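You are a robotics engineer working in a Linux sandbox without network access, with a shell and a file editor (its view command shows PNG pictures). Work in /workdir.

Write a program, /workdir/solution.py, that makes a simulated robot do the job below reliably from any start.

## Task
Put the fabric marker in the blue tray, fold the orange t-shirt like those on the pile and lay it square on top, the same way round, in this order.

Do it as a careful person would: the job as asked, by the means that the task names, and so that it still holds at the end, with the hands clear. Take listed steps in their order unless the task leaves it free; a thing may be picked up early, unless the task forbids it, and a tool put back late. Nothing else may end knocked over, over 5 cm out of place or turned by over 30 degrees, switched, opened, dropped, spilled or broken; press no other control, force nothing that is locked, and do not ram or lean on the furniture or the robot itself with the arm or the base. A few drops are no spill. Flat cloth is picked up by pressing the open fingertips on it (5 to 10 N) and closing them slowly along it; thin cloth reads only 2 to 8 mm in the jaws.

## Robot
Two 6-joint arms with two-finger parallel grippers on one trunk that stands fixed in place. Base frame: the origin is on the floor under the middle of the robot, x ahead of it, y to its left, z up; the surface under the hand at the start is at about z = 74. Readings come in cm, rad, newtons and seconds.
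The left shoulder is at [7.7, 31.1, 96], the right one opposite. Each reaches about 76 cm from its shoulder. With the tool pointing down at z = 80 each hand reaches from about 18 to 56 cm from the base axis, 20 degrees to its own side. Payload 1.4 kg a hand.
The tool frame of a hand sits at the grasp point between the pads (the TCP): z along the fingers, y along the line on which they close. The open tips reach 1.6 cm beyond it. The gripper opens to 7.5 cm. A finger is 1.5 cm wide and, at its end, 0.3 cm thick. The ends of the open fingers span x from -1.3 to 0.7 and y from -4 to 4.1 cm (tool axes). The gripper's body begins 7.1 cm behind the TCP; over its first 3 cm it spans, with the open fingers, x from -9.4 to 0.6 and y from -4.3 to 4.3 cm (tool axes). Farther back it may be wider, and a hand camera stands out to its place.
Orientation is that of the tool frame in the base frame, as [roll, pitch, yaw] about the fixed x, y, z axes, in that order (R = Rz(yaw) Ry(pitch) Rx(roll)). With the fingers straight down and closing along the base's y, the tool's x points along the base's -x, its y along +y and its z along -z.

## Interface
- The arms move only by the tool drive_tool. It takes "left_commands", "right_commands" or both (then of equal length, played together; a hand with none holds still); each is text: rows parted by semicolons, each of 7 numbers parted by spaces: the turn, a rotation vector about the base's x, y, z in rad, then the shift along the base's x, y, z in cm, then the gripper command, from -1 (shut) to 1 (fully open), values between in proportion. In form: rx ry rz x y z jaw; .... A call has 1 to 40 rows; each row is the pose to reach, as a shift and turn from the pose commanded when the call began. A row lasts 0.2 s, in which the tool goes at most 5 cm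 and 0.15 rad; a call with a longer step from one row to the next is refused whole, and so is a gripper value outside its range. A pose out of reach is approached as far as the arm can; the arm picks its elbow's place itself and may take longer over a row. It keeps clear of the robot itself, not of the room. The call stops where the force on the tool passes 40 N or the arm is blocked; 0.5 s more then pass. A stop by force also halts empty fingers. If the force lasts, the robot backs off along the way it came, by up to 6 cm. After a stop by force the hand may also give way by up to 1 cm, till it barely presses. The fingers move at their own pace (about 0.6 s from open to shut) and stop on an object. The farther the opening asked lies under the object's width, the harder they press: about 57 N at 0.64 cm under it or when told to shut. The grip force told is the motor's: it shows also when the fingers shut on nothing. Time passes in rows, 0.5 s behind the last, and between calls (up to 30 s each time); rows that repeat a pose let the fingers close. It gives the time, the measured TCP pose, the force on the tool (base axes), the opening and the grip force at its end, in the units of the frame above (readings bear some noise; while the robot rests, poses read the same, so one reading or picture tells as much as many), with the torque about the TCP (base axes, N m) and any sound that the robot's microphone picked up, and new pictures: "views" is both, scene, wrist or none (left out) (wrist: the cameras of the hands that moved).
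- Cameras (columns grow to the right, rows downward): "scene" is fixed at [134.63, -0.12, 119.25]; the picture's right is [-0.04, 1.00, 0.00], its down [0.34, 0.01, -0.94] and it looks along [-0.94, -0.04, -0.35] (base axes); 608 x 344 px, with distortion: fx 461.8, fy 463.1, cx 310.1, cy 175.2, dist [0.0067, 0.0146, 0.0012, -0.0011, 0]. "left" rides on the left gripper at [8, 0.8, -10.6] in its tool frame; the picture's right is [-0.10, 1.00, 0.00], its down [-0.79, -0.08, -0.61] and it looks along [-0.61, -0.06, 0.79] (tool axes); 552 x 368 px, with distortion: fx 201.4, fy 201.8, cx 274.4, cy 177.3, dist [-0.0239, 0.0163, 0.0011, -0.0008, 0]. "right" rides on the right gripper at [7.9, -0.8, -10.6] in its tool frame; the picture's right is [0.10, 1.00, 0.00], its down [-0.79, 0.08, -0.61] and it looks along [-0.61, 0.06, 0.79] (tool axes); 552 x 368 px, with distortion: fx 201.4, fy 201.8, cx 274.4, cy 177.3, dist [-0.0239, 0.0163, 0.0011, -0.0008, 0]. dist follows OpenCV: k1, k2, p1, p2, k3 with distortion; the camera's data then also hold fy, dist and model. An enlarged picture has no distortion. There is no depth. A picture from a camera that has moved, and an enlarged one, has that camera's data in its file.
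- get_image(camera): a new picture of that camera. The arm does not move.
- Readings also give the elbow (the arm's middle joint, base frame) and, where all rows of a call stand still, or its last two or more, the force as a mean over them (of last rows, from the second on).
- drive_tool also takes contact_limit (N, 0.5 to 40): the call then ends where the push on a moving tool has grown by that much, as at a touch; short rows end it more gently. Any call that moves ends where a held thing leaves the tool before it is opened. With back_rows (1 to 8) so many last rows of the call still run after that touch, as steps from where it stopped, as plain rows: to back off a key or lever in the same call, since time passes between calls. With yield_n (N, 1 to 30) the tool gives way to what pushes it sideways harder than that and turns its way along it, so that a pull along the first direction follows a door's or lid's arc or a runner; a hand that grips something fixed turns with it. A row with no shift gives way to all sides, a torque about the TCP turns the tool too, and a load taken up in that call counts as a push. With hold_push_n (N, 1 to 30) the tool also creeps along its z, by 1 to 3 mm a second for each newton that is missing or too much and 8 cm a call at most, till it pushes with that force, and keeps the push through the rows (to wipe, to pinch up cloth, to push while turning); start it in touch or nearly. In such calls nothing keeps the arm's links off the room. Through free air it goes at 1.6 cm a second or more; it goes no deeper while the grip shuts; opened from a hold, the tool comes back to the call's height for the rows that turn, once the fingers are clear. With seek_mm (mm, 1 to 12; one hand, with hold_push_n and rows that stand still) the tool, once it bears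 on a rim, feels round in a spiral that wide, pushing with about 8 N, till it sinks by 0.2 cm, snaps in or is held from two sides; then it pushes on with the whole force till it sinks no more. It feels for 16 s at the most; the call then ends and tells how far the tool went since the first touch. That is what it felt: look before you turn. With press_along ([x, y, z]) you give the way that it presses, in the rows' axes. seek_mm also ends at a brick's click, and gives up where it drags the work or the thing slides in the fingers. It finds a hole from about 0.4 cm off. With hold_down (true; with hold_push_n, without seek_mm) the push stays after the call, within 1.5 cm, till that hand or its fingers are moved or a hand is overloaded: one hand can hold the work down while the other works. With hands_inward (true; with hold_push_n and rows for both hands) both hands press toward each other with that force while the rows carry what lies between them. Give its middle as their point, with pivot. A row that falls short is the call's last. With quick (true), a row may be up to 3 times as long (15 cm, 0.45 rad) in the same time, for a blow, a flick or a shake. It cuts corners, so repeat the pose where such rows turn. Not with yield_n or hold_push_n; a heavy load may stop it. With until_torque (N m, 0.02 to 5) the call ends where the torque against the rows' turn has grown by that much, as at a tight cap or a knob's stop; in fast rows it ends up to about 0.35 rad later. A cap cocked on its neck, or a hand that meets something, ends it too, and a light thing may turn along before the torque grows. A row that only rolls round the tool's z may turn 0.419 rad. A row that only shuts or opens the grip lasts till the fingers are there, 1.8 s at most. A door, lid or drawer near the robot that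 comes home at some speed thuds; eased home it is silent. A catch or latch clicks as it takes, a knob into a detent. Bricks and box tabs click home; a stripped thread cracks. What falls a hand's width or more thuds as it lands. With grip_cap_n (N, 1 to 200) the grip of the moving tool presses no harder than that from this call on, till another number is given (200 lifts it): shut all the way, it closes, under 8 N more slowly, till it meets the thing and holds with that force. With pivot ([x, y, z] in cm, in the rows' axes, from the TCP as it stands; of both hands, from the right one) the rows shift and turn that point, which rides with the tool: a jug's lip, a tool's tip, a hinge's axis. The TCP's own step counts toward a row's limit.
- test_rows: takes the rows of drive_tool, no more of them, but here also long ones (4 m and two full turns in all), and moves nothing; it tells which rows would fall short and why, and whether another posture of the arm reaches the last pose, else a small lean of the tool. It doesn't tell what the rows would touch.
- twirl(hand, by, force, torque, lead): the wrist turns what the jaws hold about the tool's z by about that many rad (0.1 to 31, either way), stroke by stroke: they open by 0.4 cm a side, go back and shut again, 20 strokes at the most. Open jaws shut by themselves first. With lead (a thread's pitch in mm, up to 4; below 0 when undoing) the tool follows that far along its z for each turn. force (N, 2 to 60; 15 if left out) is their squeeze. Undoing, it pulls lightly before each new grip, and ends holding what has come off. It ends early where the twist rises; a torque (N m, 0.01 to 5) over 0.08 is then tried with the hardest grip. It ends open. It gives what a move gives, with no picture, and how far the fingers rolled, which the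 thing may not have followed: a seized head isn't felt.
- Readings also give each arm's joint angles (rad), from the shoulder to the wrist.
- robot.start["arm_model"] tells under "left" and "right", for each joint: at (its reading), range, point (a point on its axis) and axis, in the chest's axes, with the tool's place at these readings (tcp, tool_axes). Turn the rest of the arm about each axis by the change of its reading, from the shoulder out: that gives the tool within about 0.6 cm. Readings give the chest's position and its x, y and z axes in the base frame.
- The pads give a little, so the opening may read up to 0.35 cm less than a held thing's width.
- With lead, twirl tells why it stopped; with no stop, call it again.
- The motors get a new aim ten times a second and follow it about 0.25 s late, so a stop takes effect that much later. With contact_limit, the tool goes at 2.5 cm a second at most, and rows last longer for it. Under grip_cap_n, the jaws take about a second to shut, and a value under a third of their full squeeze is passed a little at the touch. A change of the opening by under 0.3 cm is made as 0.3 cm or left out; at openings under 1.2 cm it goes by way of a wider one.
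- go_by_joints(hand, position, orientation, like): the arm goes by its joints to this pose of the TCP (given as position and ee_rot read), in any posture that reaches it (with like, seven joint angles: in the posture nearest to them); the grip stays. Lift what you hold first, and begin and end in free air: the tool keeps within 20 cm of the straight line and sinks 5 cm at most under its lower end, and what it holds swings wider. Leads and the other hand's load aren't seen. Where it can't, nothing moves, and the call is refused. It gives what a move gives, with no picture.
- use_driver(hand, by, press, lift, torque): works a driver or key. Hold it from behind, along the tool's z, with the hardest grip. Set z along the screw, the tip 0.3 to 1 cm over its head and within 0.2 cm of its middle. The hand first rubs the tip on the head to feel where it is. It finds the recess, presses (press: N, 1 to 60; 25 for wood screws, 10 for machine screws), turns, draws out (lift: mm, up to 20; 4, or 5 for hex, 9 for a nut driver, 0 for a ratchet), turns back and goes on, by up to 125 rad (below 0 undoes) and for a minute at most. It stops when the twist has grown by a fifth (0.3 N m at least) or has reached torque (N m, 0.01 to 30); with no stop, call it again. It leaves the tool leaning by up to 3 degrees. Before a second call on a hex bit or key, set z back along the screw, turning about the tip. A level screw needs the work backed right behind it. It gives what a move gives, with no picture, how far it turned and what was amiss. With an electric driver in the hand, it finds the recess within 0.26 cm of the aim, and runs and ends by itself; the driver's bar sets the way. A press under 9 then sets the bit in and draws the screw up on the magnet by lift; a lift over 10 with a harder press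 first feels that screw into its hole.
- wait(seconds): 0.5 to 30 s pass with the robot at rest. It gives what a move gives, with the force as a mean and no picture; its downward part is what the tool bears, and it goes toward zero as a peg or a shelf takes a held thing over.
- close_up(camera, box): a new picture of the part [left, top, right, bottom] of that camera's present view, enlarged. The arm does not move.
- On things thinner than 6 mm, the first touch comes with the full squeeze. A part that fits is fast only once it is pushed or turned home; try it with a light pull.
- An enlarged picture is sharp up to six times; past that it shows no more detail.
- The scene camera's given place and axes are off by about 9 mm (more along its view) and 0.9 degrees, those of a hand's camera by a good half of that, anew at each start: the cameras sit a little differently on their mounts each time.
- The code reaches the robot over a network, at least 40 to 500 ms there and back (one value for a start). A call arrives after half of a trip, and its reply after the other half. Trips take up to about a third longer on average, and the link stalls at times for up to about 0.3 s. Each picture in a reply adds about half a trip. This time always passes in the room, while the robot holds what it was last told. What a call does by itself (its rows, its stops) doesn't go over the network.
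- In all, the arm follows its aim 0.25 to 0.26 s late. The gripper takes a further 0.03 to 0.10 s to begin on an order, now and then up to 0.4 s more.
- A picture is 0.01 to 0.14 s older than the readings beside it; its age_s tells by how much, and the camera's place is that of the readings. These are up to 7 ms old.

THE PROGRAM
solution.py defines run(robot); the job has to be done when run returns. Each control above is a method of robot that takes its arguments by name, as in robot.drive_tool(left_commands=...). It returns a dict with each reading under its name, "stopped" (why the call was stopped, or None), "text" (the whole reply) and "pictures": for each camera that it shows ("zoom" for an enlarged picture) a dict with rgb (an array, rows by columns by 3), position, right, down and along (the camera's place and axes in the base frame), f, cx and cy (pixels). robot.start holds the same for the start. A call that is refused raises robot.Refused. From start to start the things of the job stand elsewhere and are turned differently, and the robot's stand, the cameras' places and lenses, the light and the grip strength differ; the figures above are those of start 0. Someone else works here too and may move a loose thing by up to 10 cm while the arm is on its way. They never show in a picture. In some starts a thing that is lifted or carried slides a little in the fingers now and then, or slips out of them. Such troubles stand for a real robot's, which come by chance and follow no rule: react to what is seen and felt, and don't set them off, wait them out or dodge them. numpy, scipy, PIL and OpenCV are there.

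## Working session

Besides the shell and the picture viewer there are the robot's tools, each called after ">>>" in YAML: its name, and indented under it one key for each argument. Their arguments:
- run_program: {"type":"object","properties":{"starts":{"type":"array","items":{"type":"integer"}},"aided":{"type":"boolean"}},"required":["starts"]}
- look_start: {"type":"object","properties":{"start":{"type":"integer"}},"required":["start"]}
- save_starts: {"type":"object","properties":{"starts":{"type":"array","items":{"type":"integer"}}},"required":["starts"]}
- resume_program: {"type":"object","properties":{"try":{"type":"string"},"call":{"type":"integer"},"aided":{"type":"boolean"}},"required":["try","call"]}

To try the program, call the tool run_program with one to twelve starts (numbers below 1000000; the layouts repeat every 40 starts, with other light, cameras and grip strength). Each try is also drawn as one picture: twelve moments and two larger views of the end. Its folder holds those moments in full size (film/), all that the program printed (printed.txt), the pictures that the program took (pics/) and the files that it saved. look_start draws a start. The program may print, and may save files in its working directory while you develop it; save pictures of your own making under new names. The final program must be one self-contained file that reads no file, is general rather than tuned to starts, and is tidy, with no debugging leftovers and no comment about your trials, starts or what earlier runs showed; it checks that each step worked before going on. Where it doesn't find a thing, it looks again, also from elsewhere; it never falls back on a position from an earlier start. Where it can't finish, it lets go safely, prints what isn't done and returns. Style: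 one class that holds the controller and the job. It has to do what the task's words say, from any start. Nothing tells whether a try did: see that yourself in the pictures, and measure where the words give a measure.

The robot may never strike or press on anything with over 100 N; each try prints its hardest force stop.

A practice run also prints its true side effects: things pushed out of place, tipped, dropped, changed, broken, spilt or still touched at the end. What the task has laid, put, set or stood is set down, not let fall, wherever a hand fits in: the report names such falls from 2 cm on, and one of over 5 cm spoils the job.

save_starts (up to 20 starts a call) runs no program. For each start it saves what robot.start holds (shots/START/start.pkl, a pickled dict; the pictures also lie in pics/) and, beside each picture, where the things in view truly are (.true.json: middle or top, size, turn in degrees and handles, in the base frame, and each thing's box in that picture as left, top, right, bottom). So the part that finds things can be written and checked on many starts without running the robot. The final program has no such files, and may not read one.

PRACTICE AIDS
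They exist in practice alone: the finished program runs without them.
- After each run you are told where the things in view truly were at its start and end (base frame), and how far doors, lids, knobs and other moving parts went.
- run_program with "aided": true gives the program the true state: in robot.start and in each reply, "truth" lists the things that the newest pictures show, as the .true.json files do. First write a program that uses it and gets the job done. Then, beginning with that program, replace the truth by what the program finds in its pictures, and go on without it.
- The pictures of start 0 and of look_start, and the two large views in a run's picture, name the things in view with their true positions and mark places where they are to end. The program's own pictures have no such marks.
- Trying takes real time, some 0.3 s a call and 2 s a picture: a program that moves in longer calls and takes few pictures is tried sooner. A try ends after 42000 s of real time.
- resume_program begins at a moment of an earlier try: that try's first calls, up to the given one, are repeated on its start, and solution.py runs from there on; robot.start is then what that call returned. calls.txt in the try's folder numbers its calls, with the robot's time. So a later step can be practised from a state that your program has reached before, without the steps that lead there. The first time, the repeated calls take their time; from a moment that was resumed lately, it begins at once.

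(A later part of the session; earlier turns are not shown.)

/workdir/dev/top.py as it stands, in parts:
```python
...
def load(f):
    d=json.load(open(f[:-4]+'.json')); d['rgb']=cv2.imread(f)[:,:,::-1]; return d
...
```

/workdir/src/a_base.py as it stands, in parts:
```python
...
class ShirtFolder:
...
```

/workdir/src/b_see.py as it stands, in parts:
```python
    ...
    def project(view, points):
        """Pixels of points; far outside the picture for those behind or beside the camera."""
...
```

>>> run_program:
  starts: [40,43,46,49,52,55,58,61,64,67,70,73]

```text
start 40: the program ran to its end; ended at 33 s after 26 calls; force stops 0; side effects: none; picture: runs/014_start40/film.png
truly, at the start (base frame, cm): fabric marker middle [50.5, 30.7, 74.8], turned 8.0 degrees; blue tray top [63.6, -37.5, 74.4], turned -72.0 degrees; orange t-shirt middle [42.8, 1.0, 74.2], its own corners (two of the hem, then the upper outer ends) [[18.5, 16.0, 74.2], [20.9, -17.2, 74.2], [56.0, -23.3, 74.3], [52.5, 27.0, 74.3]], the middle of its top edge [63.1, 2.5, 74.2], 100% lying open; folded orange t-shirt middle [30.0, -32.4, 79.2], turned -89.0 degrees; folded orange t-shirt middle [30.1, -32.3, 77.1], turned -88.0 degrees; folded orange t-shirt middle [30.6, -33.0, 75.0], turned -90.0 degrees
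truly, at the end (base frame, cm): fabric marker middle [50.5, 30.7, 74.8], turned 8.0 degrees; blue tray top [63.6, -37.5, 74.4], turned -72.0 degrees; orange t-shirt middle [42.8, 1.0, 74.2], its own corners (two of the hem, then the upper outer ends) [[18.5, 16.0, 74.2], [20.9, -17.2, 74.2], [56.0, -23.3, 74.3], [52.5, 27.0, 74.3]], the middle of its top edge [63.1, 2.5, 74.2], 100% lying open; folded orange t-shirt middle [30.0, -32.4, 79.2], turned -89.0 degrees; folded orange t-shirt middle [30.1, -32.3, 77.1], turned -88.0 degrees; folded orange t-shirt middle [30.6, -33.0, 75.0], turned -90.0 degrees

start 43: the program crashed; ended at 33 s after 24 calls; force stops 0; side effects: none; picture: runs/014_start43/film.png
truly, at the start (base frame, cm): fabric marker middle [37.6, 32.4, 74.8], turned 11.0 degrees; blue tray top [60.4, -40.7, 74.4], turned -66.0 degrees; orange t-shirt middle [42.8, 1.0, 74.2], its own corners (two of the hem, then the upper outer ends) [[18.5, 16.0, 74.2], [20.9, -17.2, 74.2], [56.0, -23.3, 74.3], [52.5, 27.0, 74.3]], the middle of its top edge [63.1, 2.5, 74.2], 100% lying open; folded orange t-shirt middle [30.8, -32.2, 79.2], turned -92.0 degrees; folded orange t-shirt middle [30.7, -32.3, 77.1], turned -91.0 degrees; folded orange t-shirt middle [31.2, -33.1, 75.0], turned -93.0 degrees
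truly, at the end (base frame, cm): fabric marker middle [37.6, 32.4, 74.8], turned 11.0 degrees; blue tray top [60.4, -40.7, 74.4], turned -66.0 degrees; orange t-shirt middle [42.8, 1.0, 74.2], its own corners (two of the hem, then the upper outer ends) [[18.5, 16.0, 74.2], [20.9, -17.2, 74.2], [56.0, -23.3, 74.3], [52.5, 27.0, 74.3]], the middle of its top edge [63.1, 2.5, 74.2], 100% lying open; folded orange t-shirt middle [30.8, -32.2, 79.2], turned -92.0 degrees; folded orange t-shirt middle [30.7, -32.3, 77.1], turned -91.0 degrees; folded orange t-shirt middle [31.2, -33.1, 75.0], turned -93.0 degrees
Traceback (most recent call last):
  File "solution.py", line 534, in run
    j.must_move(left=[(L[:3],tool(*L[3:]),OPEN)],right=[(R[:3],tool(*R[3:]),OPEN)])
    ~~~~~~~~~~~^^^^^^^^^^^^^^^^^^^^^^^^^^^^^^^^^^^^^^^^^^^^^^^^^^^^^^^^^^^^^^^^^^^^
  File "solution.py", line 251, in must_move
    raise Failed(f"an arm did not get through ({self.last['stopped'] or 'out of reach'})")
<run_path>.Failed: an arm did not get through (stopped in row 12 (left hand): the arm was blocked; the commanded pose is now the measured one)

start 46: the program ran to its end; ended at 40 s after 26 calls; force stops 0; side effects: none; picture: runs/014_start46/film.png
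truly, at the start (base frame, cm): fabric marker middle [55.0, 37.9, 74.8], turned -49.0 degrees; blue tray top [57.6, -39.4, 74.4], turned -72.0 degrees; orange t-shirt middle [42.8, 1.0, 74.2], its own corners (two of the hem, then the upper outer ends) [[18.5, 16.0, 74.2], [20.9, -17.2, 74.2], [56.0, -23.3, 74.3], [52.5, 27.0, 74.3]], the middle of its top edge [63.1, 2.5, 74.2], 100% lying open; folded orange t-shirt middle [31.5, -35.1, 79.2], turned -85.0 degrees; folded orange t-shirt middle [31.6, -34.7, 77.1], turned -84.0 degrees; folded orange t-shirt middle [32.3, -35.4, 75.0], turned -87.0 degrees; blue tray middle [57.6, -39.4, 75.5], turned -72.0 degrees
truly, at the end (base frame, cm): fabric marker middle [55.0, 37.9, 74.8], turned -49.0 degrees; blue tray top [57.6, -39.4, 74.4], turned -72.0 degrees; orange t-shirt middle [42.8, 1.0, 74.2], its own corners (two of the hem, then the upper outer ends) [[18.5, 16.0, 74.2], [20.9, -17.2, 74.2], [56.0, -23.3, 74.3], [52.5, 27.0, 74.3]], the middle of its top edge [63.1, 2.5, 74.2], 100% lying open; folded orange t-shirt middle [31.5, -35.1, 79.2], turned -85.0 degrees; folded orange t-shirt middle [31.6, -34.7, 77.1], turned -84.0 degrees; folded orange t-shirt middle [32.3, -35.4, 75.0], turned -87.0 degrees

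start 49: the program ran to its end; ended at 36 s after 26 calls; force stops 0; side effects: none; picture: runs/014_start49/film.png
truly, at the start (base frame, cm): fabric marker middle [50.4, 38.8, 74.8], turned 4.0 degrees; blue tray top [59.5, -38.0, 74.4], turned -80.0 degrees; orange t-shirt middle [42.8, 1.0, 74.2], its own corners (two of the hem, then the upper outer ends) [[18.5, 16.0, 74.2], [20.9, -17.2, 74.2], [56.0, -23.3, 74.3], [52.5, 27.0, 74.3]], the middle of its top edge [63.1, 2.5, 74.2], 100% lying open; folded orange t-shirt middle [31.0, -32.7, 79.2], turned -87.0 degrees; folded orange t-shirt middle [31.1, -32.4, 77.1], turned -85.0 degrees; folded orange t-shirt middle [31.8, -33.1, 75.0], turned -88.0 degrees; blue tray middle [59.5, -38.0, 75.5], turned -80.0 degrees
truly, at the end (base frame, cm): fabric marker middle [50.4, 38.8, 74.8], turned 4.0 degrees; blue tray top [59.5, -38.0, 74.4], turned -80.0 degrees; orange t-shirt middle [42.8, 1.0, 74.2], its own corners (two of the hem, then the upper outer ends) [[18.5, 16.0, 74.2], [20.9, -17.2, 74.2], [56.0, -23.3, 74.3], [52.5, 27.0, 74.3]], the middle of its top edge [63.1, 2.5, 74.2], 100% lying open; folded orange t-shirt middle [31.0, -32.7, 79.2], turned -87.0 degrees; folded orange t-shirt middle [31.1, -32.4, 77.1], turned -85.0 degrees; folded orange t-shirt middle [31.8, -33.1, 75.0], turned -88.0 degrees

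start 52: the program ran to its end; ended at 33 s after 26 calls; force stops 0; side effects: none; picture: runs/014_start52/film.png
truly, at the start (base frame, cm): fabric marker middle [46.7, 37.9, 74.8], turned -47.0 degrees; blue tray top [57.6, -35.8, 74.4], turned -73.0 degrees; orange t-shirt middle [42.8, 1.0, 74.2], its own corners (two of the hem, then the upper outer ends) [[18.5, 16.0, 74.2], [20.9, -17.2, 74.2], [56.0, -23.3, 74.3], [52.5, 27.0, 74.3]], the middle of its top edge [63.1, 2.5, 74.2], 100% lying open; folded orange t-shirt middle [30.1, -30.0, 79.2], turned -90.0 degrees; folded orange t-shirt middle [30.2, -29.9, 77.1], turned -89.0 degrees; folded orange t-shirt middle [30.5, -30.6, 75.0], turned -91.0 degrees
truly, at the end (base frame, cm): fabric marker middle [46.7, 37.9, 74.8], turned -47.0 degrees; blue tray top [57.6, -35.8, 74.4], turned -73.0 degrees; orange t-shirt middle [42.8, 1.0, 74.2], its own corners (two of the hem, then the upper outer ends) [[18.5, 16.0, 74.2], [20.9, -17.2, 74.2], [56.0, -23.3, 74.3], [52.5, 27.0, 74.3]], the middle of its top edge [63.1, 2.5, 74.2], 100% lying open; folded orange t-shirt middle [30.1, -30.0, 79.2], turned -90.0 degrees; folded orange t-shirt middle [30.2, -29.9, 77.1], turned -89.0 degrees; folded orange t-shirt middle [30.5, -30.6, 75.0], turned -91.0 degrees

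start 55: the program ran to its end; ended at 34 s after 26 calls; force stops 0; side effects: none; picture: runs/014_start55/film.png
truly, at the start (base frame, cm): fabric marker middle [40.8, 28.8, 74.8], turned 2.0 degrees; blue tray top [59.4, -40.0, 74.4], turned -115.0 degrees; orange t-shirt middle [42.8, 1.0, 74.2], its own corners (two of the hem, then the upper outer ends) [[18.5, 16.0, 74.2], [20.9, -17.2, 74.2], [56.0, -23.3, 74.3], [52.5, 27.0, 74.3]], the middle of its top edge [63.1, 2.5, 74.2], 100% lying open; folded orange t-shirt middle [31.3, -31.3, 79.2], turned -85.0 degrees; folded orange t-shirt middle [31.4, -30.9, 77.1], turned -84.0 degrees; folded orange t-shirt middle [32.1, -31.6, 75.0], turned -86.0 degrees; blue tray middle [59.4, -40.0, 75.5], turned -115.0 degrees
truly, at the end (base frame, cm): fabric marker middle [40.8, 28.8, 74.8], turned 2.0 degrees; blue tray top [59.4, -40.0, 74.4], turned -115.0 degrees; orange t-shirt middle [42.8, 1.0, 74.2], its own corners (two of the hem, then the upper outer ends) [[18.5, 16.0, 74.2], [20.9, -17.2, 74.2], [56.0, -23.3, 74.3], [52.5, 27.0, 74.3]], the middle of its top edge [63.1, 2.5, 74.2], 100% lying open; folded orange t-shirt middle [31.3, -31.3, 79.2], turned -85.0 degrees; folded orange t-shirt middle [31.4, -30.9, 77.1], turned -84.0 degrees; folded orange t-shirt middle [32.1, -31.6, 75.0], turned -86.0 degrees

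start 58: the program ran to its end; ended at 35 s after 26 calls; force stops 0; side effects: none; picture: runs/014_start58/film.png
truly, at the start (base frame, cm): fabric marker middle [39.5, 29.2, 74.8], turned -51.0 degrees; blue tray top [56.6, -39.5, 74.4], turned -100.0 degrees; orange t-shirt middle [42.8, 1.0, 74.2], its own corners (two of the hem, then the upper outer ends) [[18.5, 16.0, 74.2], [20.9, -17.2, 74.2], [56.0, -23.3, 74.3], [52.5, 27.0, 74.3]], the middle of its top edge [63.1, 2.5, 74.2], 100% lying open; folded orange t-shirt middle [31.7, -35.9, 79.2], turned -85.0 degrees; folded orange t-shirt middle [31.7, -35.4, 77.1], turned -83.0 degrees; folded orange t-shirt middle [32.4, -36.1, 75.0], turned -86.0 degrees; blue tray middle [56.6, -39.5, 75.5], turned -100.0 degrees
truly, at the end (base frame, cm): fabric marker middle [39.5, 29.2, 74.8], turned -51.0 degrees; blue tray top [56.6, -39.5, 74.4], turned -100.0 degrees; orange t-shirt middle [42.8, 1.0, 74.2], its own corners (two of the hem, then the upper outer ends) [[18.5, 16.0, 74.2], [20.9, -17.2, 74.2], [56.0, -23.3, 74.3], [52.5, 27.0, 74.3]], the middle of its top edge [63.1, 2.5, 74.2], 100% lying open; folded orange t-shirt middle [31.7, -35.9, 79.2], turned -85.0 degrees; folded orange t-shirt middle [31.7, -35.4, 77.1], turned -83.0 degrees; folded orange t-shirt middle [32.4, -36.1, 75.0], turned -86.0 degrees

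start 61: the program ran to its end; ended at 35 s after 26 calls; force stops 0; side effects: none; picture: runs/014_start61/film.png
truly, at the start (base frame, cm): fabric marker middle [37.6, 26.2, 74.8], turned 4.0 degrees; blue tray top [55.3, -41.2, 74.4], turned -105.0 degrees; orange t-shirt middle [42.8, 1.0, 74.2], its own corners (two of the hem, then the upper outer ends) [[18.5, 16.0, 74.2], [20.9, -17.2, 74.2], [56.0, -23.3, 74.3], [52.5, 27.0, 74.3]], the middle of its top edge [63.1, 2.5, 74.2], 100% lying open; folded orange t-shirt middle [30.5, -34.2, 79.2], turned -92.0 degrees; folded orange t-shirt middle [30.3, -34.3, 77.1], turned -91.0 degrees; folded orange t-shirt middle [30.9, -35.1, 75.0], turned -94.0 degrees; blue tray middle [55.3, -41.2, 75.5], turned -105.0 degrees
truly, at the end (base frame, cm): fabric marker middle [37.6, 26.2, 74.8], turned 4.0 degrees; blue tray top [55.3, -41.2, 74.4], turned -105.0 degrees; orange t-shirt middle [42.8, 1.0, 74.2], its own corners (two of the hem, then the upper outer ends) [[18.5, 16.0, 74.2], [20.9, -17.2, 74.2], [56.0, -23.3, 74.3], [52.5, 27.0, 74.3]], the middle of its top edge [63.1, 2.5, 74.2], 100% lying open; folded orange t-shirt middle [30.5, -34.2, 79.2], turned -92.0 degrees; folded orange t-shirt middle [30.3, -34.3, 77.1], turned -91.0 degrees; folded orange t-shirt middle [30.9, -35.1, 75.0], turned -94.0 degrees

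start 64: the program ran to its end; ended at 40 s after 26 calls; force stops 0; side effects: none; picture: runs/014_start64/film.png
truly, at the start (base frame, cm): fabric marker middle [38.5, 41.1, 74.8], turned -1.0 degrees; blue tray top [61.9, -35.6, 74.4], turned -92.0 degrees; orange t-shirt middle [42.8, 1.0, 74.2], its own corners (two of the hem, then the upper outer ends) [[18.5, 16.0, 74.2], [20.9, -17.2, 74.2], [56.0, -23.3, 74.3], [52.5, 27.0, 74.3]], the middle of its top edge [63.1, 2.5, 74.2], 100% lying open; folded orange t-shirt middle [31.1, -30.5, 79.2], turned -97.0 degrees; folded orange t-shirt middle [30.9, -30.9, 77.1], turned -96.0 degrees; folded orange t-shirt middle [31.5, -31.7, 75.0], turned -98.0 degrees
truly, at the end (base frame, cm): fabric marker middle [38.5, 41.1, 74.8], turned -1.0 degrees; blue tray top [61.9, -35.6, 74.4], turned -92.0 degrees; orange t-shirt middle [42.8, 1.0, 74.2], its own corners (two of the hem, then the upper outer ends) [[18.5, 16.0, 74.2], [20.9, -17.2, 74.2], [56.0, -23.3, 74.3], [52.5, 27.0, 74.3]], the middle of its top edge [63.1, 2.5, 74.2], 100% lying open; folded orange t-shirt middle [31.1, -30.5, 79.2], turned -97.0 degrees; folded orange t-shirt middle [30.9, -30.9, 77.1], turned -96.0 degrees; folded orange t-shirt middle [31.5, -31.7, 75.0], turned -98.0 degrees

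start 67: the program ran to its end; ended at 41 s after 26 calls; force stops 0; side effects: none; picture: runs/014_start67/film.png
truly, at the start (base frame, cm): fabric marker middle [38.1, 29.2, 74.8], turned 2.0 degrees; blue tray top [58.8, -40.5, 74.4], turned -83.0 degrees; orange t-shirt middle [42.8, 1.0, 74.2], its own corners (two of the hem, then the upper outer ends) [[18.5, 16.0, 74.2], [20.9, -17.2, 74.2], [56.0, -23.3, 74.3], [52.5, 27.0, 74.3]], the middle of its top edge [63.1, 2.5, 74.2], 100% lying open; folded orange t-shirt middle [31.0, -34.0, 79.2], turned -99.0 degrees; folded orange t-shirt middle [30.8, -34.5, 77.1], turned -97.0 degrees; folded orange t-shirt middle [31.3, -35.4, 75.0], turned -100.0 degrees; blue tray middle [58.8, -40.5, 75.5], turned -83.0 degrees
truly, at the end (base frame, cm): fabric marker middle [38.1, 29.2, 74.8], turned 2.0 degrees; orange t-shirt middle [42.8, 1.0, 74.2], its own corners (two of the hem, then the upper outer ends) [[18.5, 16.0, 74.2], [20.9, -17.2, 74.2], [56.0, -23.3, 74.3], [52.5, 27.0, 74.3]], the middle of its top edge [63.1, 2.5, 74.2], 100% lying open; folded orange t-shirt middle [31.0, -34.0, 79.2], turned -99.0 degrees; folded orange t-shirt middle [30.8, -34.5, 77.1], turned -97.0 degrees; folded orange t-shirt middle [31.3, -35.4, 75.0], turned -100.0 degrees

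start 70: the program ran to its end; ended at 40 s after 26 calls; force stops 0; side effects: none; picture: runs/014_start70/film.png
truly, at the start (base frame, cm): fabric marker middle [37.0, 30.5, 74.8], turned -17.0 degrees; blue tray top [63.6, -37.1, 74.4], turned -118.0 degrees; orange t-shirt middle [42.8, 1.0, 74.2], its own corners (two of the hem, then the upper outer ends) [[18.5, 16.0, 74.2], [20.9, -17.2, 74.2], [56.0, -23.3, 74.3], [52.5, 27.0, 74.3]], the middle of its top edge [63.1, 2.5, 74.2], 100% lying open; folded orange t-shirt middle [31.7, -35.7, 79.2], turned -86.0 degrees; folded orange t-shirt middle [31.7, -35.4, 77.1], turned -85.0 degrees; folded orange t-shirt middle [32.4, -36.1, 75.0], turned -88.0 degrees; blue tray middle [63.6, -37.1, 75.5], turned -118.0 degrees
truly, at the end (base frame, cm): fabric marker middle [37.0, 30.5, 74.8], turned -17.0 degrees; blue tray top [63.6, -37.1, 74.4], turned -118.0 degrees; orange t-shirt middle [42.8, 1.0, 74.2], its own corners (two of the hem, then the upper outer ends) [[18.5, 16.0, 74.2], [20.9, -17.2, 74.2], [56.0, -23.3, 74.3], [52.5, 27.0, 74.3]], the middle of its top edge [63.1, 2.5, 74.2], 100% lying open; folded orange t-shirt middle [31.7, -35.7, 79.2], turned -86.0 degrees; folded orange t-shirt middle [31.7, -35.4, 77.1], turned -85.0 degrees; folded orange t-shirt middle [32.4, -36.1, 75.0], turned -88.0 degrees

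start 73: the program ran to its end; ended at 40 s after 26 calls; force stops 0; side effects: none; picture: runs/014_start73/film.png
truly, at the start (base frame, cm): fabric marker middle [40.7, 40.6, 74.8], turned -45.0 degrees; blue tray top [61.5, -37.3, 74.4], turned -66.0 degrees; orange t-shirt middle [42.8, 1.0, 74.2], its own corners (two of the hem, then the upper outer ends) [[18.5, 16.0, 74.2], [20.9, -17.2, 74.2], [56.0, -23.3, 74.3], [52.5, 27.0, 74.3]], the middle of its top edge [63.1, 2.5, 74.2], 100% lying open; folded orange t-shirt middle [30.3, -30.2, 79.2], turned -86.0 degrees; folded orange t-shirt middle [30.4, -29.8, 77.1], turned -85.0 degrees; folded orange t-shirt middle [31.1, -30.5, 75.0], turned -87.0 degrees
truly, at the end (base frame, cm): fabric marker middle [40.7, 40.6, 74.8], turned -45.0 degrees; blue tray top [61.5, -37.3, 74.4], turned -66.0 degrees; orange t-shirt middle [42.8, 1.0, 74.2], its own corners (two of the hem, then the upper outer ends) [[18.5, 16.0, 74.2], [20.9, -17.2, 74.2], [56.0, -23.3, 74.3], [52.5, 27.0, 74.3]], the middle of its top edge [63.1, 2.5, 74.2], 100% lying open; folded orange t-shirt middle [30.3, -30.2, 79.2], turned -86.0 degrees; folded orange t-shirt middle [30.4, -29.8, 77.1], turned -85.0 degrees; folded orange t-shirt middle [31.1, -30.5, 75.0], turned -87.0 degrees
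```

```bash
cd /workdir && for d in runs/014_*; do echo $d; cat $d/out.txt; done | cut -c1-200; ls runs/014_start43; tail -5 runs/014_start43/calls.txt | cut -c1-300
```

```text
runs/014_start40
cpu 5.5 t 15.2 px 0.41 n 1000 views 12 {'left': array([-0.11,  0.29,  0.3 ]), 'right': array([-0.32, -0.31, -0.28])}
left cpu 0.4 1 miss [-0.06  0.01  0.13] [ 0.17 -0.04  0.3 ] upd [-0.01  0.   -0.01] [0.   0.01 0.04]
right cpu 0.3 1 miss [-0.07 -0.02  0.06] [-0.01  0.14 -0.06] upd [-0.01  0.    0.  ] [ 0.01 -0.03 -0.03]
left cpu 0.4 1 miss [-0.06  0.08  0.1 ] [0.04 0.24 0.12] upd [-0.1   0.02 -0.08] [0.09 0.09 0.01]
right cpu 0.4 1 miss [ 0.19 -0.13  0.18] [-1.1  -6.21 -0.01] upd [-0.08  0.01 -0.05] [0.02 0.06 0.02]
left cpu 0.4 1 miss [-0.11 -0.05 -0.04] [ 0.3  -0.07  0.19] upd [ 0.03 -0.    0.01] [ 0.01 -0.05  0.02]
right cpu 0.4 1 miss [-0.03  0.21 -0.03] [ 0.29 -0.24  0.24] upd [ 0.25 -0.02 -0.09] [-0.16 -0.22 -0.01]
runs/014_start43
cpu 5.8 t 15.1 px 0.37 n 955 views 12 {'left': array([0., 0., 0.]), 'right': array([0.23, 0.46, 0.09])}
left cpu 0.4 1 miss [-0.57  0.01 -0.21] [0.41 0.85 0.2 ] upd [ 0.32 -0.01  0.28] [ 0.   -0.37  0.04]
right cpu 0.4 1 miss [-0.23  0.09 -0.03] [-0.03  0.18 -0.17] upd [ 0.01 -0.02  0.  ] [-0.03 -0.02 -0.04]
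left cpu 0.4 0 miss [-0.41  0.14 -1.87] [0.97 0.8  0.12] upd [0. 0. 0.] [0. 0. 0.]
right cpu 0.4 1 miss [ 0.15 -0.1   0.4 ] [-0.59 -3.94 -0.23] upd [-0.03  0.04 -0.04] [0.02 0.03 0.02]
runs/014_start46
cpu 5.2 t 18.3 px 0.40 n 648 views 11 {'left': array([-0.48, -0.06, -0.02]), 'right': array([-1.12, -0.25,  0.16])}
left cpu 0.4 1 miss [ 0.14 -0.05 -0.03] [ 0.17 -0.62  0.32] upd [-0.01  0.02 -0.02] [0.02 0.01 0.03]
right cpu 0.4 1 miss [-0.16  0.02 -0.1 ] [-0.09  0.24 -0.28] upd [-0.02 -0.07  0.01] [-0.09  0.02 -0.05]
left cpu 0.4 1 miss [ 0.21 -0.11  0.12] [-0.18 -0.66 -0.08] upd [-0.1  -0.05 -0.11] [ 0.02  0.06 -0.01]
right cpu 0.4 1 miss [-0.23  0.02 -0.64] [-0.13 -2.52 -0.11] upd [-0.05 -0.02 -0.06] [-0.05  0.04  0.02]
left cpu 0.4 1 miss [-0.06  0.08 -0.17] [ 0.04 -0.01  0.06] upd [-0.02  0.04 -0.02] [-0.   -0.01  0.01]
right cpu 0.3 1 miss [ 0.01 -0.03  0.04] [ 0.06 -0.35  0.03] upd [ 0.16 -0.12 -0.1 ] [-0.36 -0.24  0.01]
runs/014_start49
cpu 5.6 t 16.6 px 0.32 n 1113 views 12 {'left': array([-1.58, -0.1 ,  0.31]), 'right': array([0.26, 0.02, 0.32])}
left cpu 0.3 1 miss [ 0.29 -0.1  -0.02] [ 0.29 -0.79  0.34] upd [-0.01  0.02 -0.01] [-0.01  0.01  0.02]
right cpu 0.4 1 miss [-0.28 -0.06 -0.4 ] [0.19 0.65 0.09] upd [0.05 0.01 0.01] [ 0.05 -0.13 -0.03]
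left cpu 0.4 1 miss [ 0.11 -0.13  0.17] [ 0.01 -0.5  -0.13] upd [-0.    0.08 -0.05] [0.15 0.08 0.02]
right cpu 0.4 0 miss [-0.21 -0.01 -1.3 ] [-0.72 -7.49  0.12] upd [0. 0. 0.] [0. 0. 0.]
left cpu 0.4 1 miss [-0.11  0.04 -0.09] [ 0.31  0.24 -0.  ] upd [ 0.01  0.02 -0.02] [-0.01 -0.04  0.01]
right cpu 0.4 1 miss [-0.26 -0.19 -0.33] [-0.23  0.23  0.3 ] upd [-0.22 -0.3  -0.03] [-0.81  0.03  0.08]
runs/014_start52
cpu 5.2 t 15.3 px 0.39 n 777 views 12 {'left': array([0., 0., 0.]), 'right': array([-0.02,  0.  ,  0.52])}
left cpu 0.4 1 miss [ 0.26 -0.12  0.16] [-0.31 -0.46 -0.08] upd [0.05 0.01 0.01] [ 0.03 -0.03  0.04]
right cpu 0.4 1 miss [-0.24  0.04 -0.14] [0.12 0.12 0.06] upd [-0.02 -0.01  0.  ] [ 0.    0.   -0.03]
left cpu 0.4 1 miss [ 0.38 -0.18  0.22] [-0.09 -0.76 -0.14] upd [0.21 0.1  0.05] [ 0.11 -0.03  0.02]
right cpu 0.4 1 miss [-0.13  0.1  -0.68] [-0.27 -3.87 -0.02] upd [-0.05  0.03 -0.11] [-0.01  0.06 -0.  ]
left cpu 0.4 1 miss [ 0.02  0.13 -0.17] [ 0.09  0.07 -0.06] upd [-0.07 -0.01  0.  ] [-0.02 -0.02  0.02]
right cpu 0.4 1 miss [-0.13 -0.06  0.05] [ 0.08 -0.31  0.27] upd [ 0.11 -0.14 -0.04] [-0.39 -0.19  0.01]
runs/014_start55
cpu 5.3 t 16.0 px 0.42 n 759 views 12 {'left': array([-0.87, -0.01,  0.26]), 'right': array([-0.54,  0.37, -0.02])}
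left cpu 0.4 1 miss [-0.02  0.02  0.22] [0.52 0.03 0.03] upd [-0.03  0.01 -0.03] [0.02 0.03 0.02]
right cpu 0.4 1 miss [-0.32 -0.02 -0.19] [-0.2   0.17 -0.21] upd [ 0.01 -0.02  0.01] [-0.01 -0.06 -0.04]
left cpu 0.4 1 miss [-0.35  0.05 -0.4 ] [ 0.82  1.11 -0.07] upd [0.12 0.01 0.28] [-0.17 -0.17  0.03]
right cpu 0.4 1 miss [-0.19  0.05 -0.29] [-0.61 -5.44  0.02] upd [ 0.49 -0.02  0.54] [ 0.16 -0.52 -0.06]
left cpu 0.4 1 miss [-0.32  0.35 -0.36] [ 0.86  0.43 -0.21] upd [ 0.05 -0.02  0.02] [ 0.   -0.09  0.01]
right cpu 0.4 1 miss [-0.23 -0.12 -0.25] [-0.45  0.46  0.16] upd [ 0.13 -0.02 -0.11] [-0.11  0.    0.02]
runs/014_start58
cpu 5.6 t 16.1 px 0.36 n 1153 views 12 {'left': array([-0.63,  0.59,  0.08]), 'right': array([ 0.03,  0.26, -0.03])}
left cpu 0.4 1 miss [ 0.03 -0.09 -0.  ] [-0.24 -0.34  0.06] upd [ 0.01  0.01 -0.01] [0.01 0.01 0.04]
right cpu 0.4 1 miss [-0.25 -0.04 -0.26] [ 0.08  0.48 -0.3 ] upd [-0.03 -0.02 -0.  ] [-0.    0.03 -0.04]
left cpu 0.4 1 miss [0.06 0.02 0.19] [-0.08 -0.4  -0.16] upd [ 0.01  0.02 -0.05] [0.09 0.04 0.  ]
right cpu 0.4 1 miss [ 0.77 -0.11  0.02] [-0.75 -4.18  0.25] upd [-0.23  0.02 -0.22] [-0.06  0.18  0.07]
left cpu 0.4 1 miss [ 0.03 -0.   -0.18] [ 0.06 -0.21  0.1 ] upd [-0.08  0.02  0.01] [ 0.   -0.05  0.02]
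right cpu 0.4 1 miss [ 0.19  0.06 -0.04] [0.6  0.01 0.  ] upd [ 0.22 -0.04 -0.04] [-0.12 -0.22 -0.01]
runs/014_start61
cpu 5.8 t 15.7 px 0.32 n 1433 views 12 {'left': array([-0.06, -0.14,  0.49]), 'right': array([-0.14, -0.04,  0.28])}
left cpu 0.4 1 miss [0.08 0.02 0.01] [ 0.26 -0.39  0.03] upd [-0.01  0.01 -0.  ] [-0.03  0.01  0.03]
right cpu 0.4 1 miss [-0.15  0.02  0.03] [ 0.08 -0.37  0.04] upd [ 0.02 -0.03  0.01] [-0.02 -0.07 -0.04]
left cpu 0.4 1 miss [ 0.16 -0.13  0.27] [-0.19 -0.55 -0.25] upd [-0.03  0.06 -0.06] [0.1  0.09 0.  ]
right cpu 0.4 1 miss [-0.07 -0.05 -0.13] [-1.09 -7.6   0.02] upd [-0.06  0.05 -0.08] [0.03 0.06 0.02]
left cpu 0.4 1 miss [-0.14  0.11 -0.06] [ 0.07  0.07 -0.02] upd [-0.    0.03 -0.01] [ 0.01 -0.03  0.02]
right cpu 0.4 1 miss [0.01 0.35 0.07] [ 0.05 -0.25  0.51] upd [ 0.2  -0.02 -0.1 ] [-0.13 -0.3   0.01]
runs/014_start64
cpu 5.0 t 18.6 px 0.41 n 679 views 11 {'left': array([ 0.64, -0.04, -0.29]), 'right': array([0.02, 0.06, 0.26])}
left cpu 0.4 1 miss [ 0.03 -0.2   0.11] [-0.24 -0.2   0.15] upd [-0.05  0.07 -0.03] [0.03 0.04 0.06]
right cpu 0.4 1 miss [-0.14 -0.09 -0.03] [ 0.26 -0.07 -0.1 ] upd [ 0.01 -0.02  0.01] [-0.01 -0.05 -0.03]
left cpu 0.4 1 miss [-0.01 -0.13  0.19] [ 0.09 -0.37 -0.21] upd [-0.2  -0.01 -0.13] [0.05 0.12 0.01]
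right cpu 0.4 1 miss [-0.48 -0.   -0.12] [-0.15 -5.23  0.05] upd [-0.08 -0.02 -0.08] [-0.07  0.08  0.03]
left cpu 0.3 1 miss [-0.08 -0.   -0.08] [ 0.05  0.18 -0.09] upd [ 0.1   0.   -0.01] [ 0.   -0.05  0.02]
right cpu 0.4 1 miss [-0.01  0.13  0.06] [ 0.56 -0.08  0.17] upd [ 0.14 -0.07 -0.02] [-0.16 -0.15 -0.02]
runs/014_start67
cpu 5.3 t 19.0 px 0.42 n 942 views 12 {'left': array([-0.47, -0.27,  0.55]), 'right': array([-0.06, -0.7 , -0.16])}
left cpu 0.4 1 miss [ 0.27 -0.11  0.11] [-0.17 -0.67  0.13] upd [ 0.01 -0.02 -0.02] [0.01 0.01 0.04]
right cpu 0.4 1 miss [-0.25 -0.07 -0.13] [-0.19  0.34 -0.1 ] upd [-0.01 -0.02  0.  ] [ 0.01 -0.01 -0.03]
left cpu 0.4 1 miss [ 0.02 -0.23  0.12] [-0.38 -0.4  -0.45] upd [-0.06 -0.05 -0.03] [-0.03  0.02 -0.  ]
right cpu 0.4 1 miss [-0.23  0.09 -0.7 ] [-0.53 -5.77  0.41] upd [-0.04  0.04 -0.06] [0.   0.05 0.02]
left cpu 0.4 1 miss [-0.24  0.02  0.01] [0.   0.63 0.27] upd [-0.06  0.03  0.01] [ 0.01 -0.02  0.01]
right cpu 0.4 1 miss [ 0.02  0.19 -0.1 ] [ 0.63 -0.43  0.  ] upd [ 0.21 -0.06 -0.11] [-0.23 -0.32 -0.  ]
runs/014_start70
cpu 5.6 t 18.6 px 0.30 n 1697 views 12 {'left': array([ 0.01, -0.35,  0.15]), 'right': array([-0.46, -0.19,  1.24])}
left cpu 0.4 1 miss [ 0.04 -0.1   0.12] [-0.06 -0.15 -0.01] upd [-0.02  0.04 -0.01] [-0.    0.01  0.04]
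right cpu 0.4 1 miss [-0.29 -0.06 -0.1 ] [-0.23  0.18  0.17] upd [ 0.    0.   -0.01] [ 0.09 -0.1  -0.02]
left cpu 0.4 1 miss [-0.09 -0.07  0.15] [-0.1  -0.29 -0.05] upd [-0.07  0.07 -0.09] [0.15 0.12 0.01]
right cpu 0.4 1 miss [-0.2  -0.15 -0.22] [-0.73 -5.54  0.33] upd [-0.07  0.04 -0.06] [0.01 0.06 0.02]
left cpu 0.4 1 miss [-0.34 -0.07 -0.06] [ 0.06  0.31 -0.05] upd [ 0.05 -0.02 -0.  ] [-0.01 -0.06  0.02]
right cpu 0.4 1 miss [ 0.01 -0.23 -0.23] [-0.13  0.02  0.4 ] upd [ 0.12 -0.1  -0.09] [-0.21 -0.36  0.03]
runs/014_start73
cpu 5.5 t 18.5 px 0.46 n 922 views 12 {'left': array([-0.42,  0.16,  0.4 ]), 'right': array([-0.11, -0.04,  0.06])}
left cpu 0.4 1 miss [ 0.09 -0.14  0.27] [-0.14 -0.47  0.01] upd [-0.01  0.02 -0.01] [0.03 0.01 0.04]
right cpu 0.4 1 miss [-0.04 -0.24  0.14] [-0.13 -0.03  0.01] upd [ 0.04 -0.02  0.01] [-0.01 -0.1  -0.03]
left cpu 0.4 1 miss [0.4  0.04 0.34] [-0.25 -0.62 -0.08] upd [-0.1   0.03 -0.07] [0.1  0.08 0.  ]
right cpu 0.4 1 miss [ 0.37 -0.03  0.64] [-1.56 -7.8   0.45] upd [-0.06  0.03 -0.06] [0.   0.05 0.03]
left cpu 0.4 1 miss [-0.09 -0.14  0.02] [ 0.14  0.34 -0.02] upd [-0.02  0.06  0.  ] [ 0.03 -0.06  0.01]
right cpu 0.4 1 miss [-0.02  0.17  0.15] [-0.14 -0.13  0.23] upd [ 0.1  -0.05 -0.05] [-0.1  -0.11  0.02]
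calls.txt
film
film.png
out.txt
pics
printed.txt
raw.pkl
solution.py
20 24.7 s get_image
21 28.5 s drive_tool
22 28.5 s get_image
23 29.0 s get_image
24 32.9 s drive_tool
```

View /workdir/runs/014_start43/film.png

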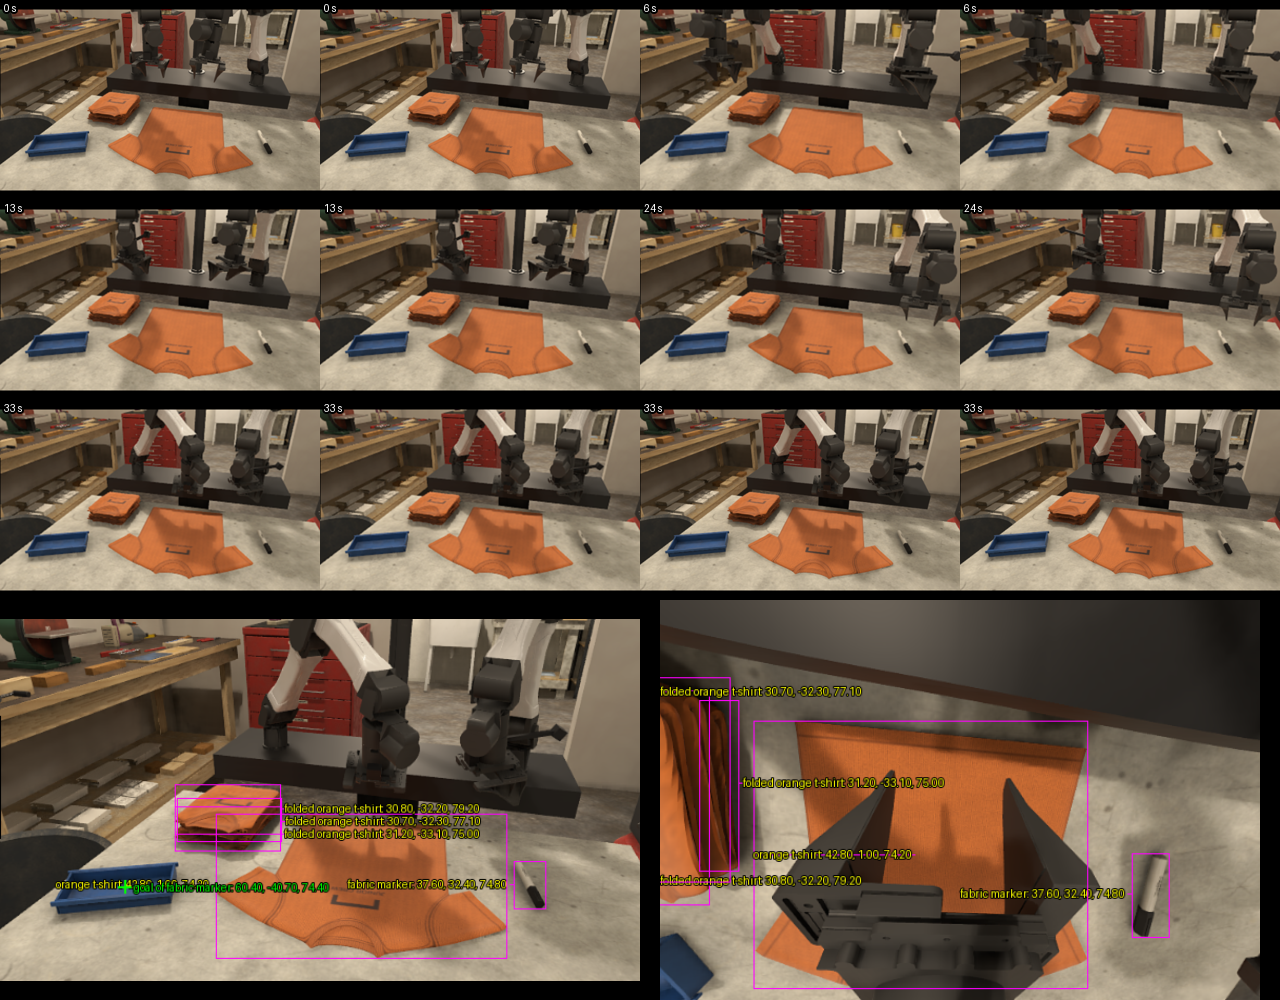

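```bash
cd /workdir && cat > dev/tipview.py <<'E'
import sys,pickle,cv2,numpy as np
sys.path.insert(0,'/workdir'); import solution as S
ims=[]
for a in sys.argv[1:]:
    k,h=a.split(':'); v,fm,ms=pickle.load(open(f'runs/014_start{k}/raw.pkl','rb'))
    vs=[x for x in v if x['camera']==h]; view=vs[0]
    light=np.max([cv2.GaussianBlur(x["rgb"].max(axis=2).astype(np.float32),(0,0),.7)/np.percentile(x["rgb"].max(axis=2),75) for x in vs],axis=0)
    im=cv2.cvtColor(np.clip(light*200,0,255).astype(np.uint8),cv2.COLOR_GRAY2BGR)
    tips=np.array([[.3,-3.9,1.6],[.3,3.9,1.6]]); e=S.ShirtFolder.project(view,view['tcp']+tips@view['tool'].T)
    c=cv2.findContours(fm[h].astype(np.uint8),cv2.RETR_LIST,cv2.CHAIN_APPROX_NONE)[0]; cv2.drawContours(im,c,-1,(0,255,0),1)
    im=cv2.resize(im[130:330,130:420],None,fx=2,fy=2)
    for u,w in e: cv2.circle(im,(int((u-130)*2),int((w-130)*2)),3,(0,0,255),-1)
    cv2.putText(im,a+str(np.round(ms[h],2)),(5,20),0,.6,(0,255,255),2); ims.append(im)
while len(ims)%3: ims.append(ims[0]*0)
cv2.imwrite('pics/a.png',np.vstack([np.hstack(ims[i:i+3]) for i in range(0,len(ims),3)]))
E
python3 dev/tipview.py 43:left 52:left 49:left 46:right 70:right 55:left
```

```text
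(no output)
```

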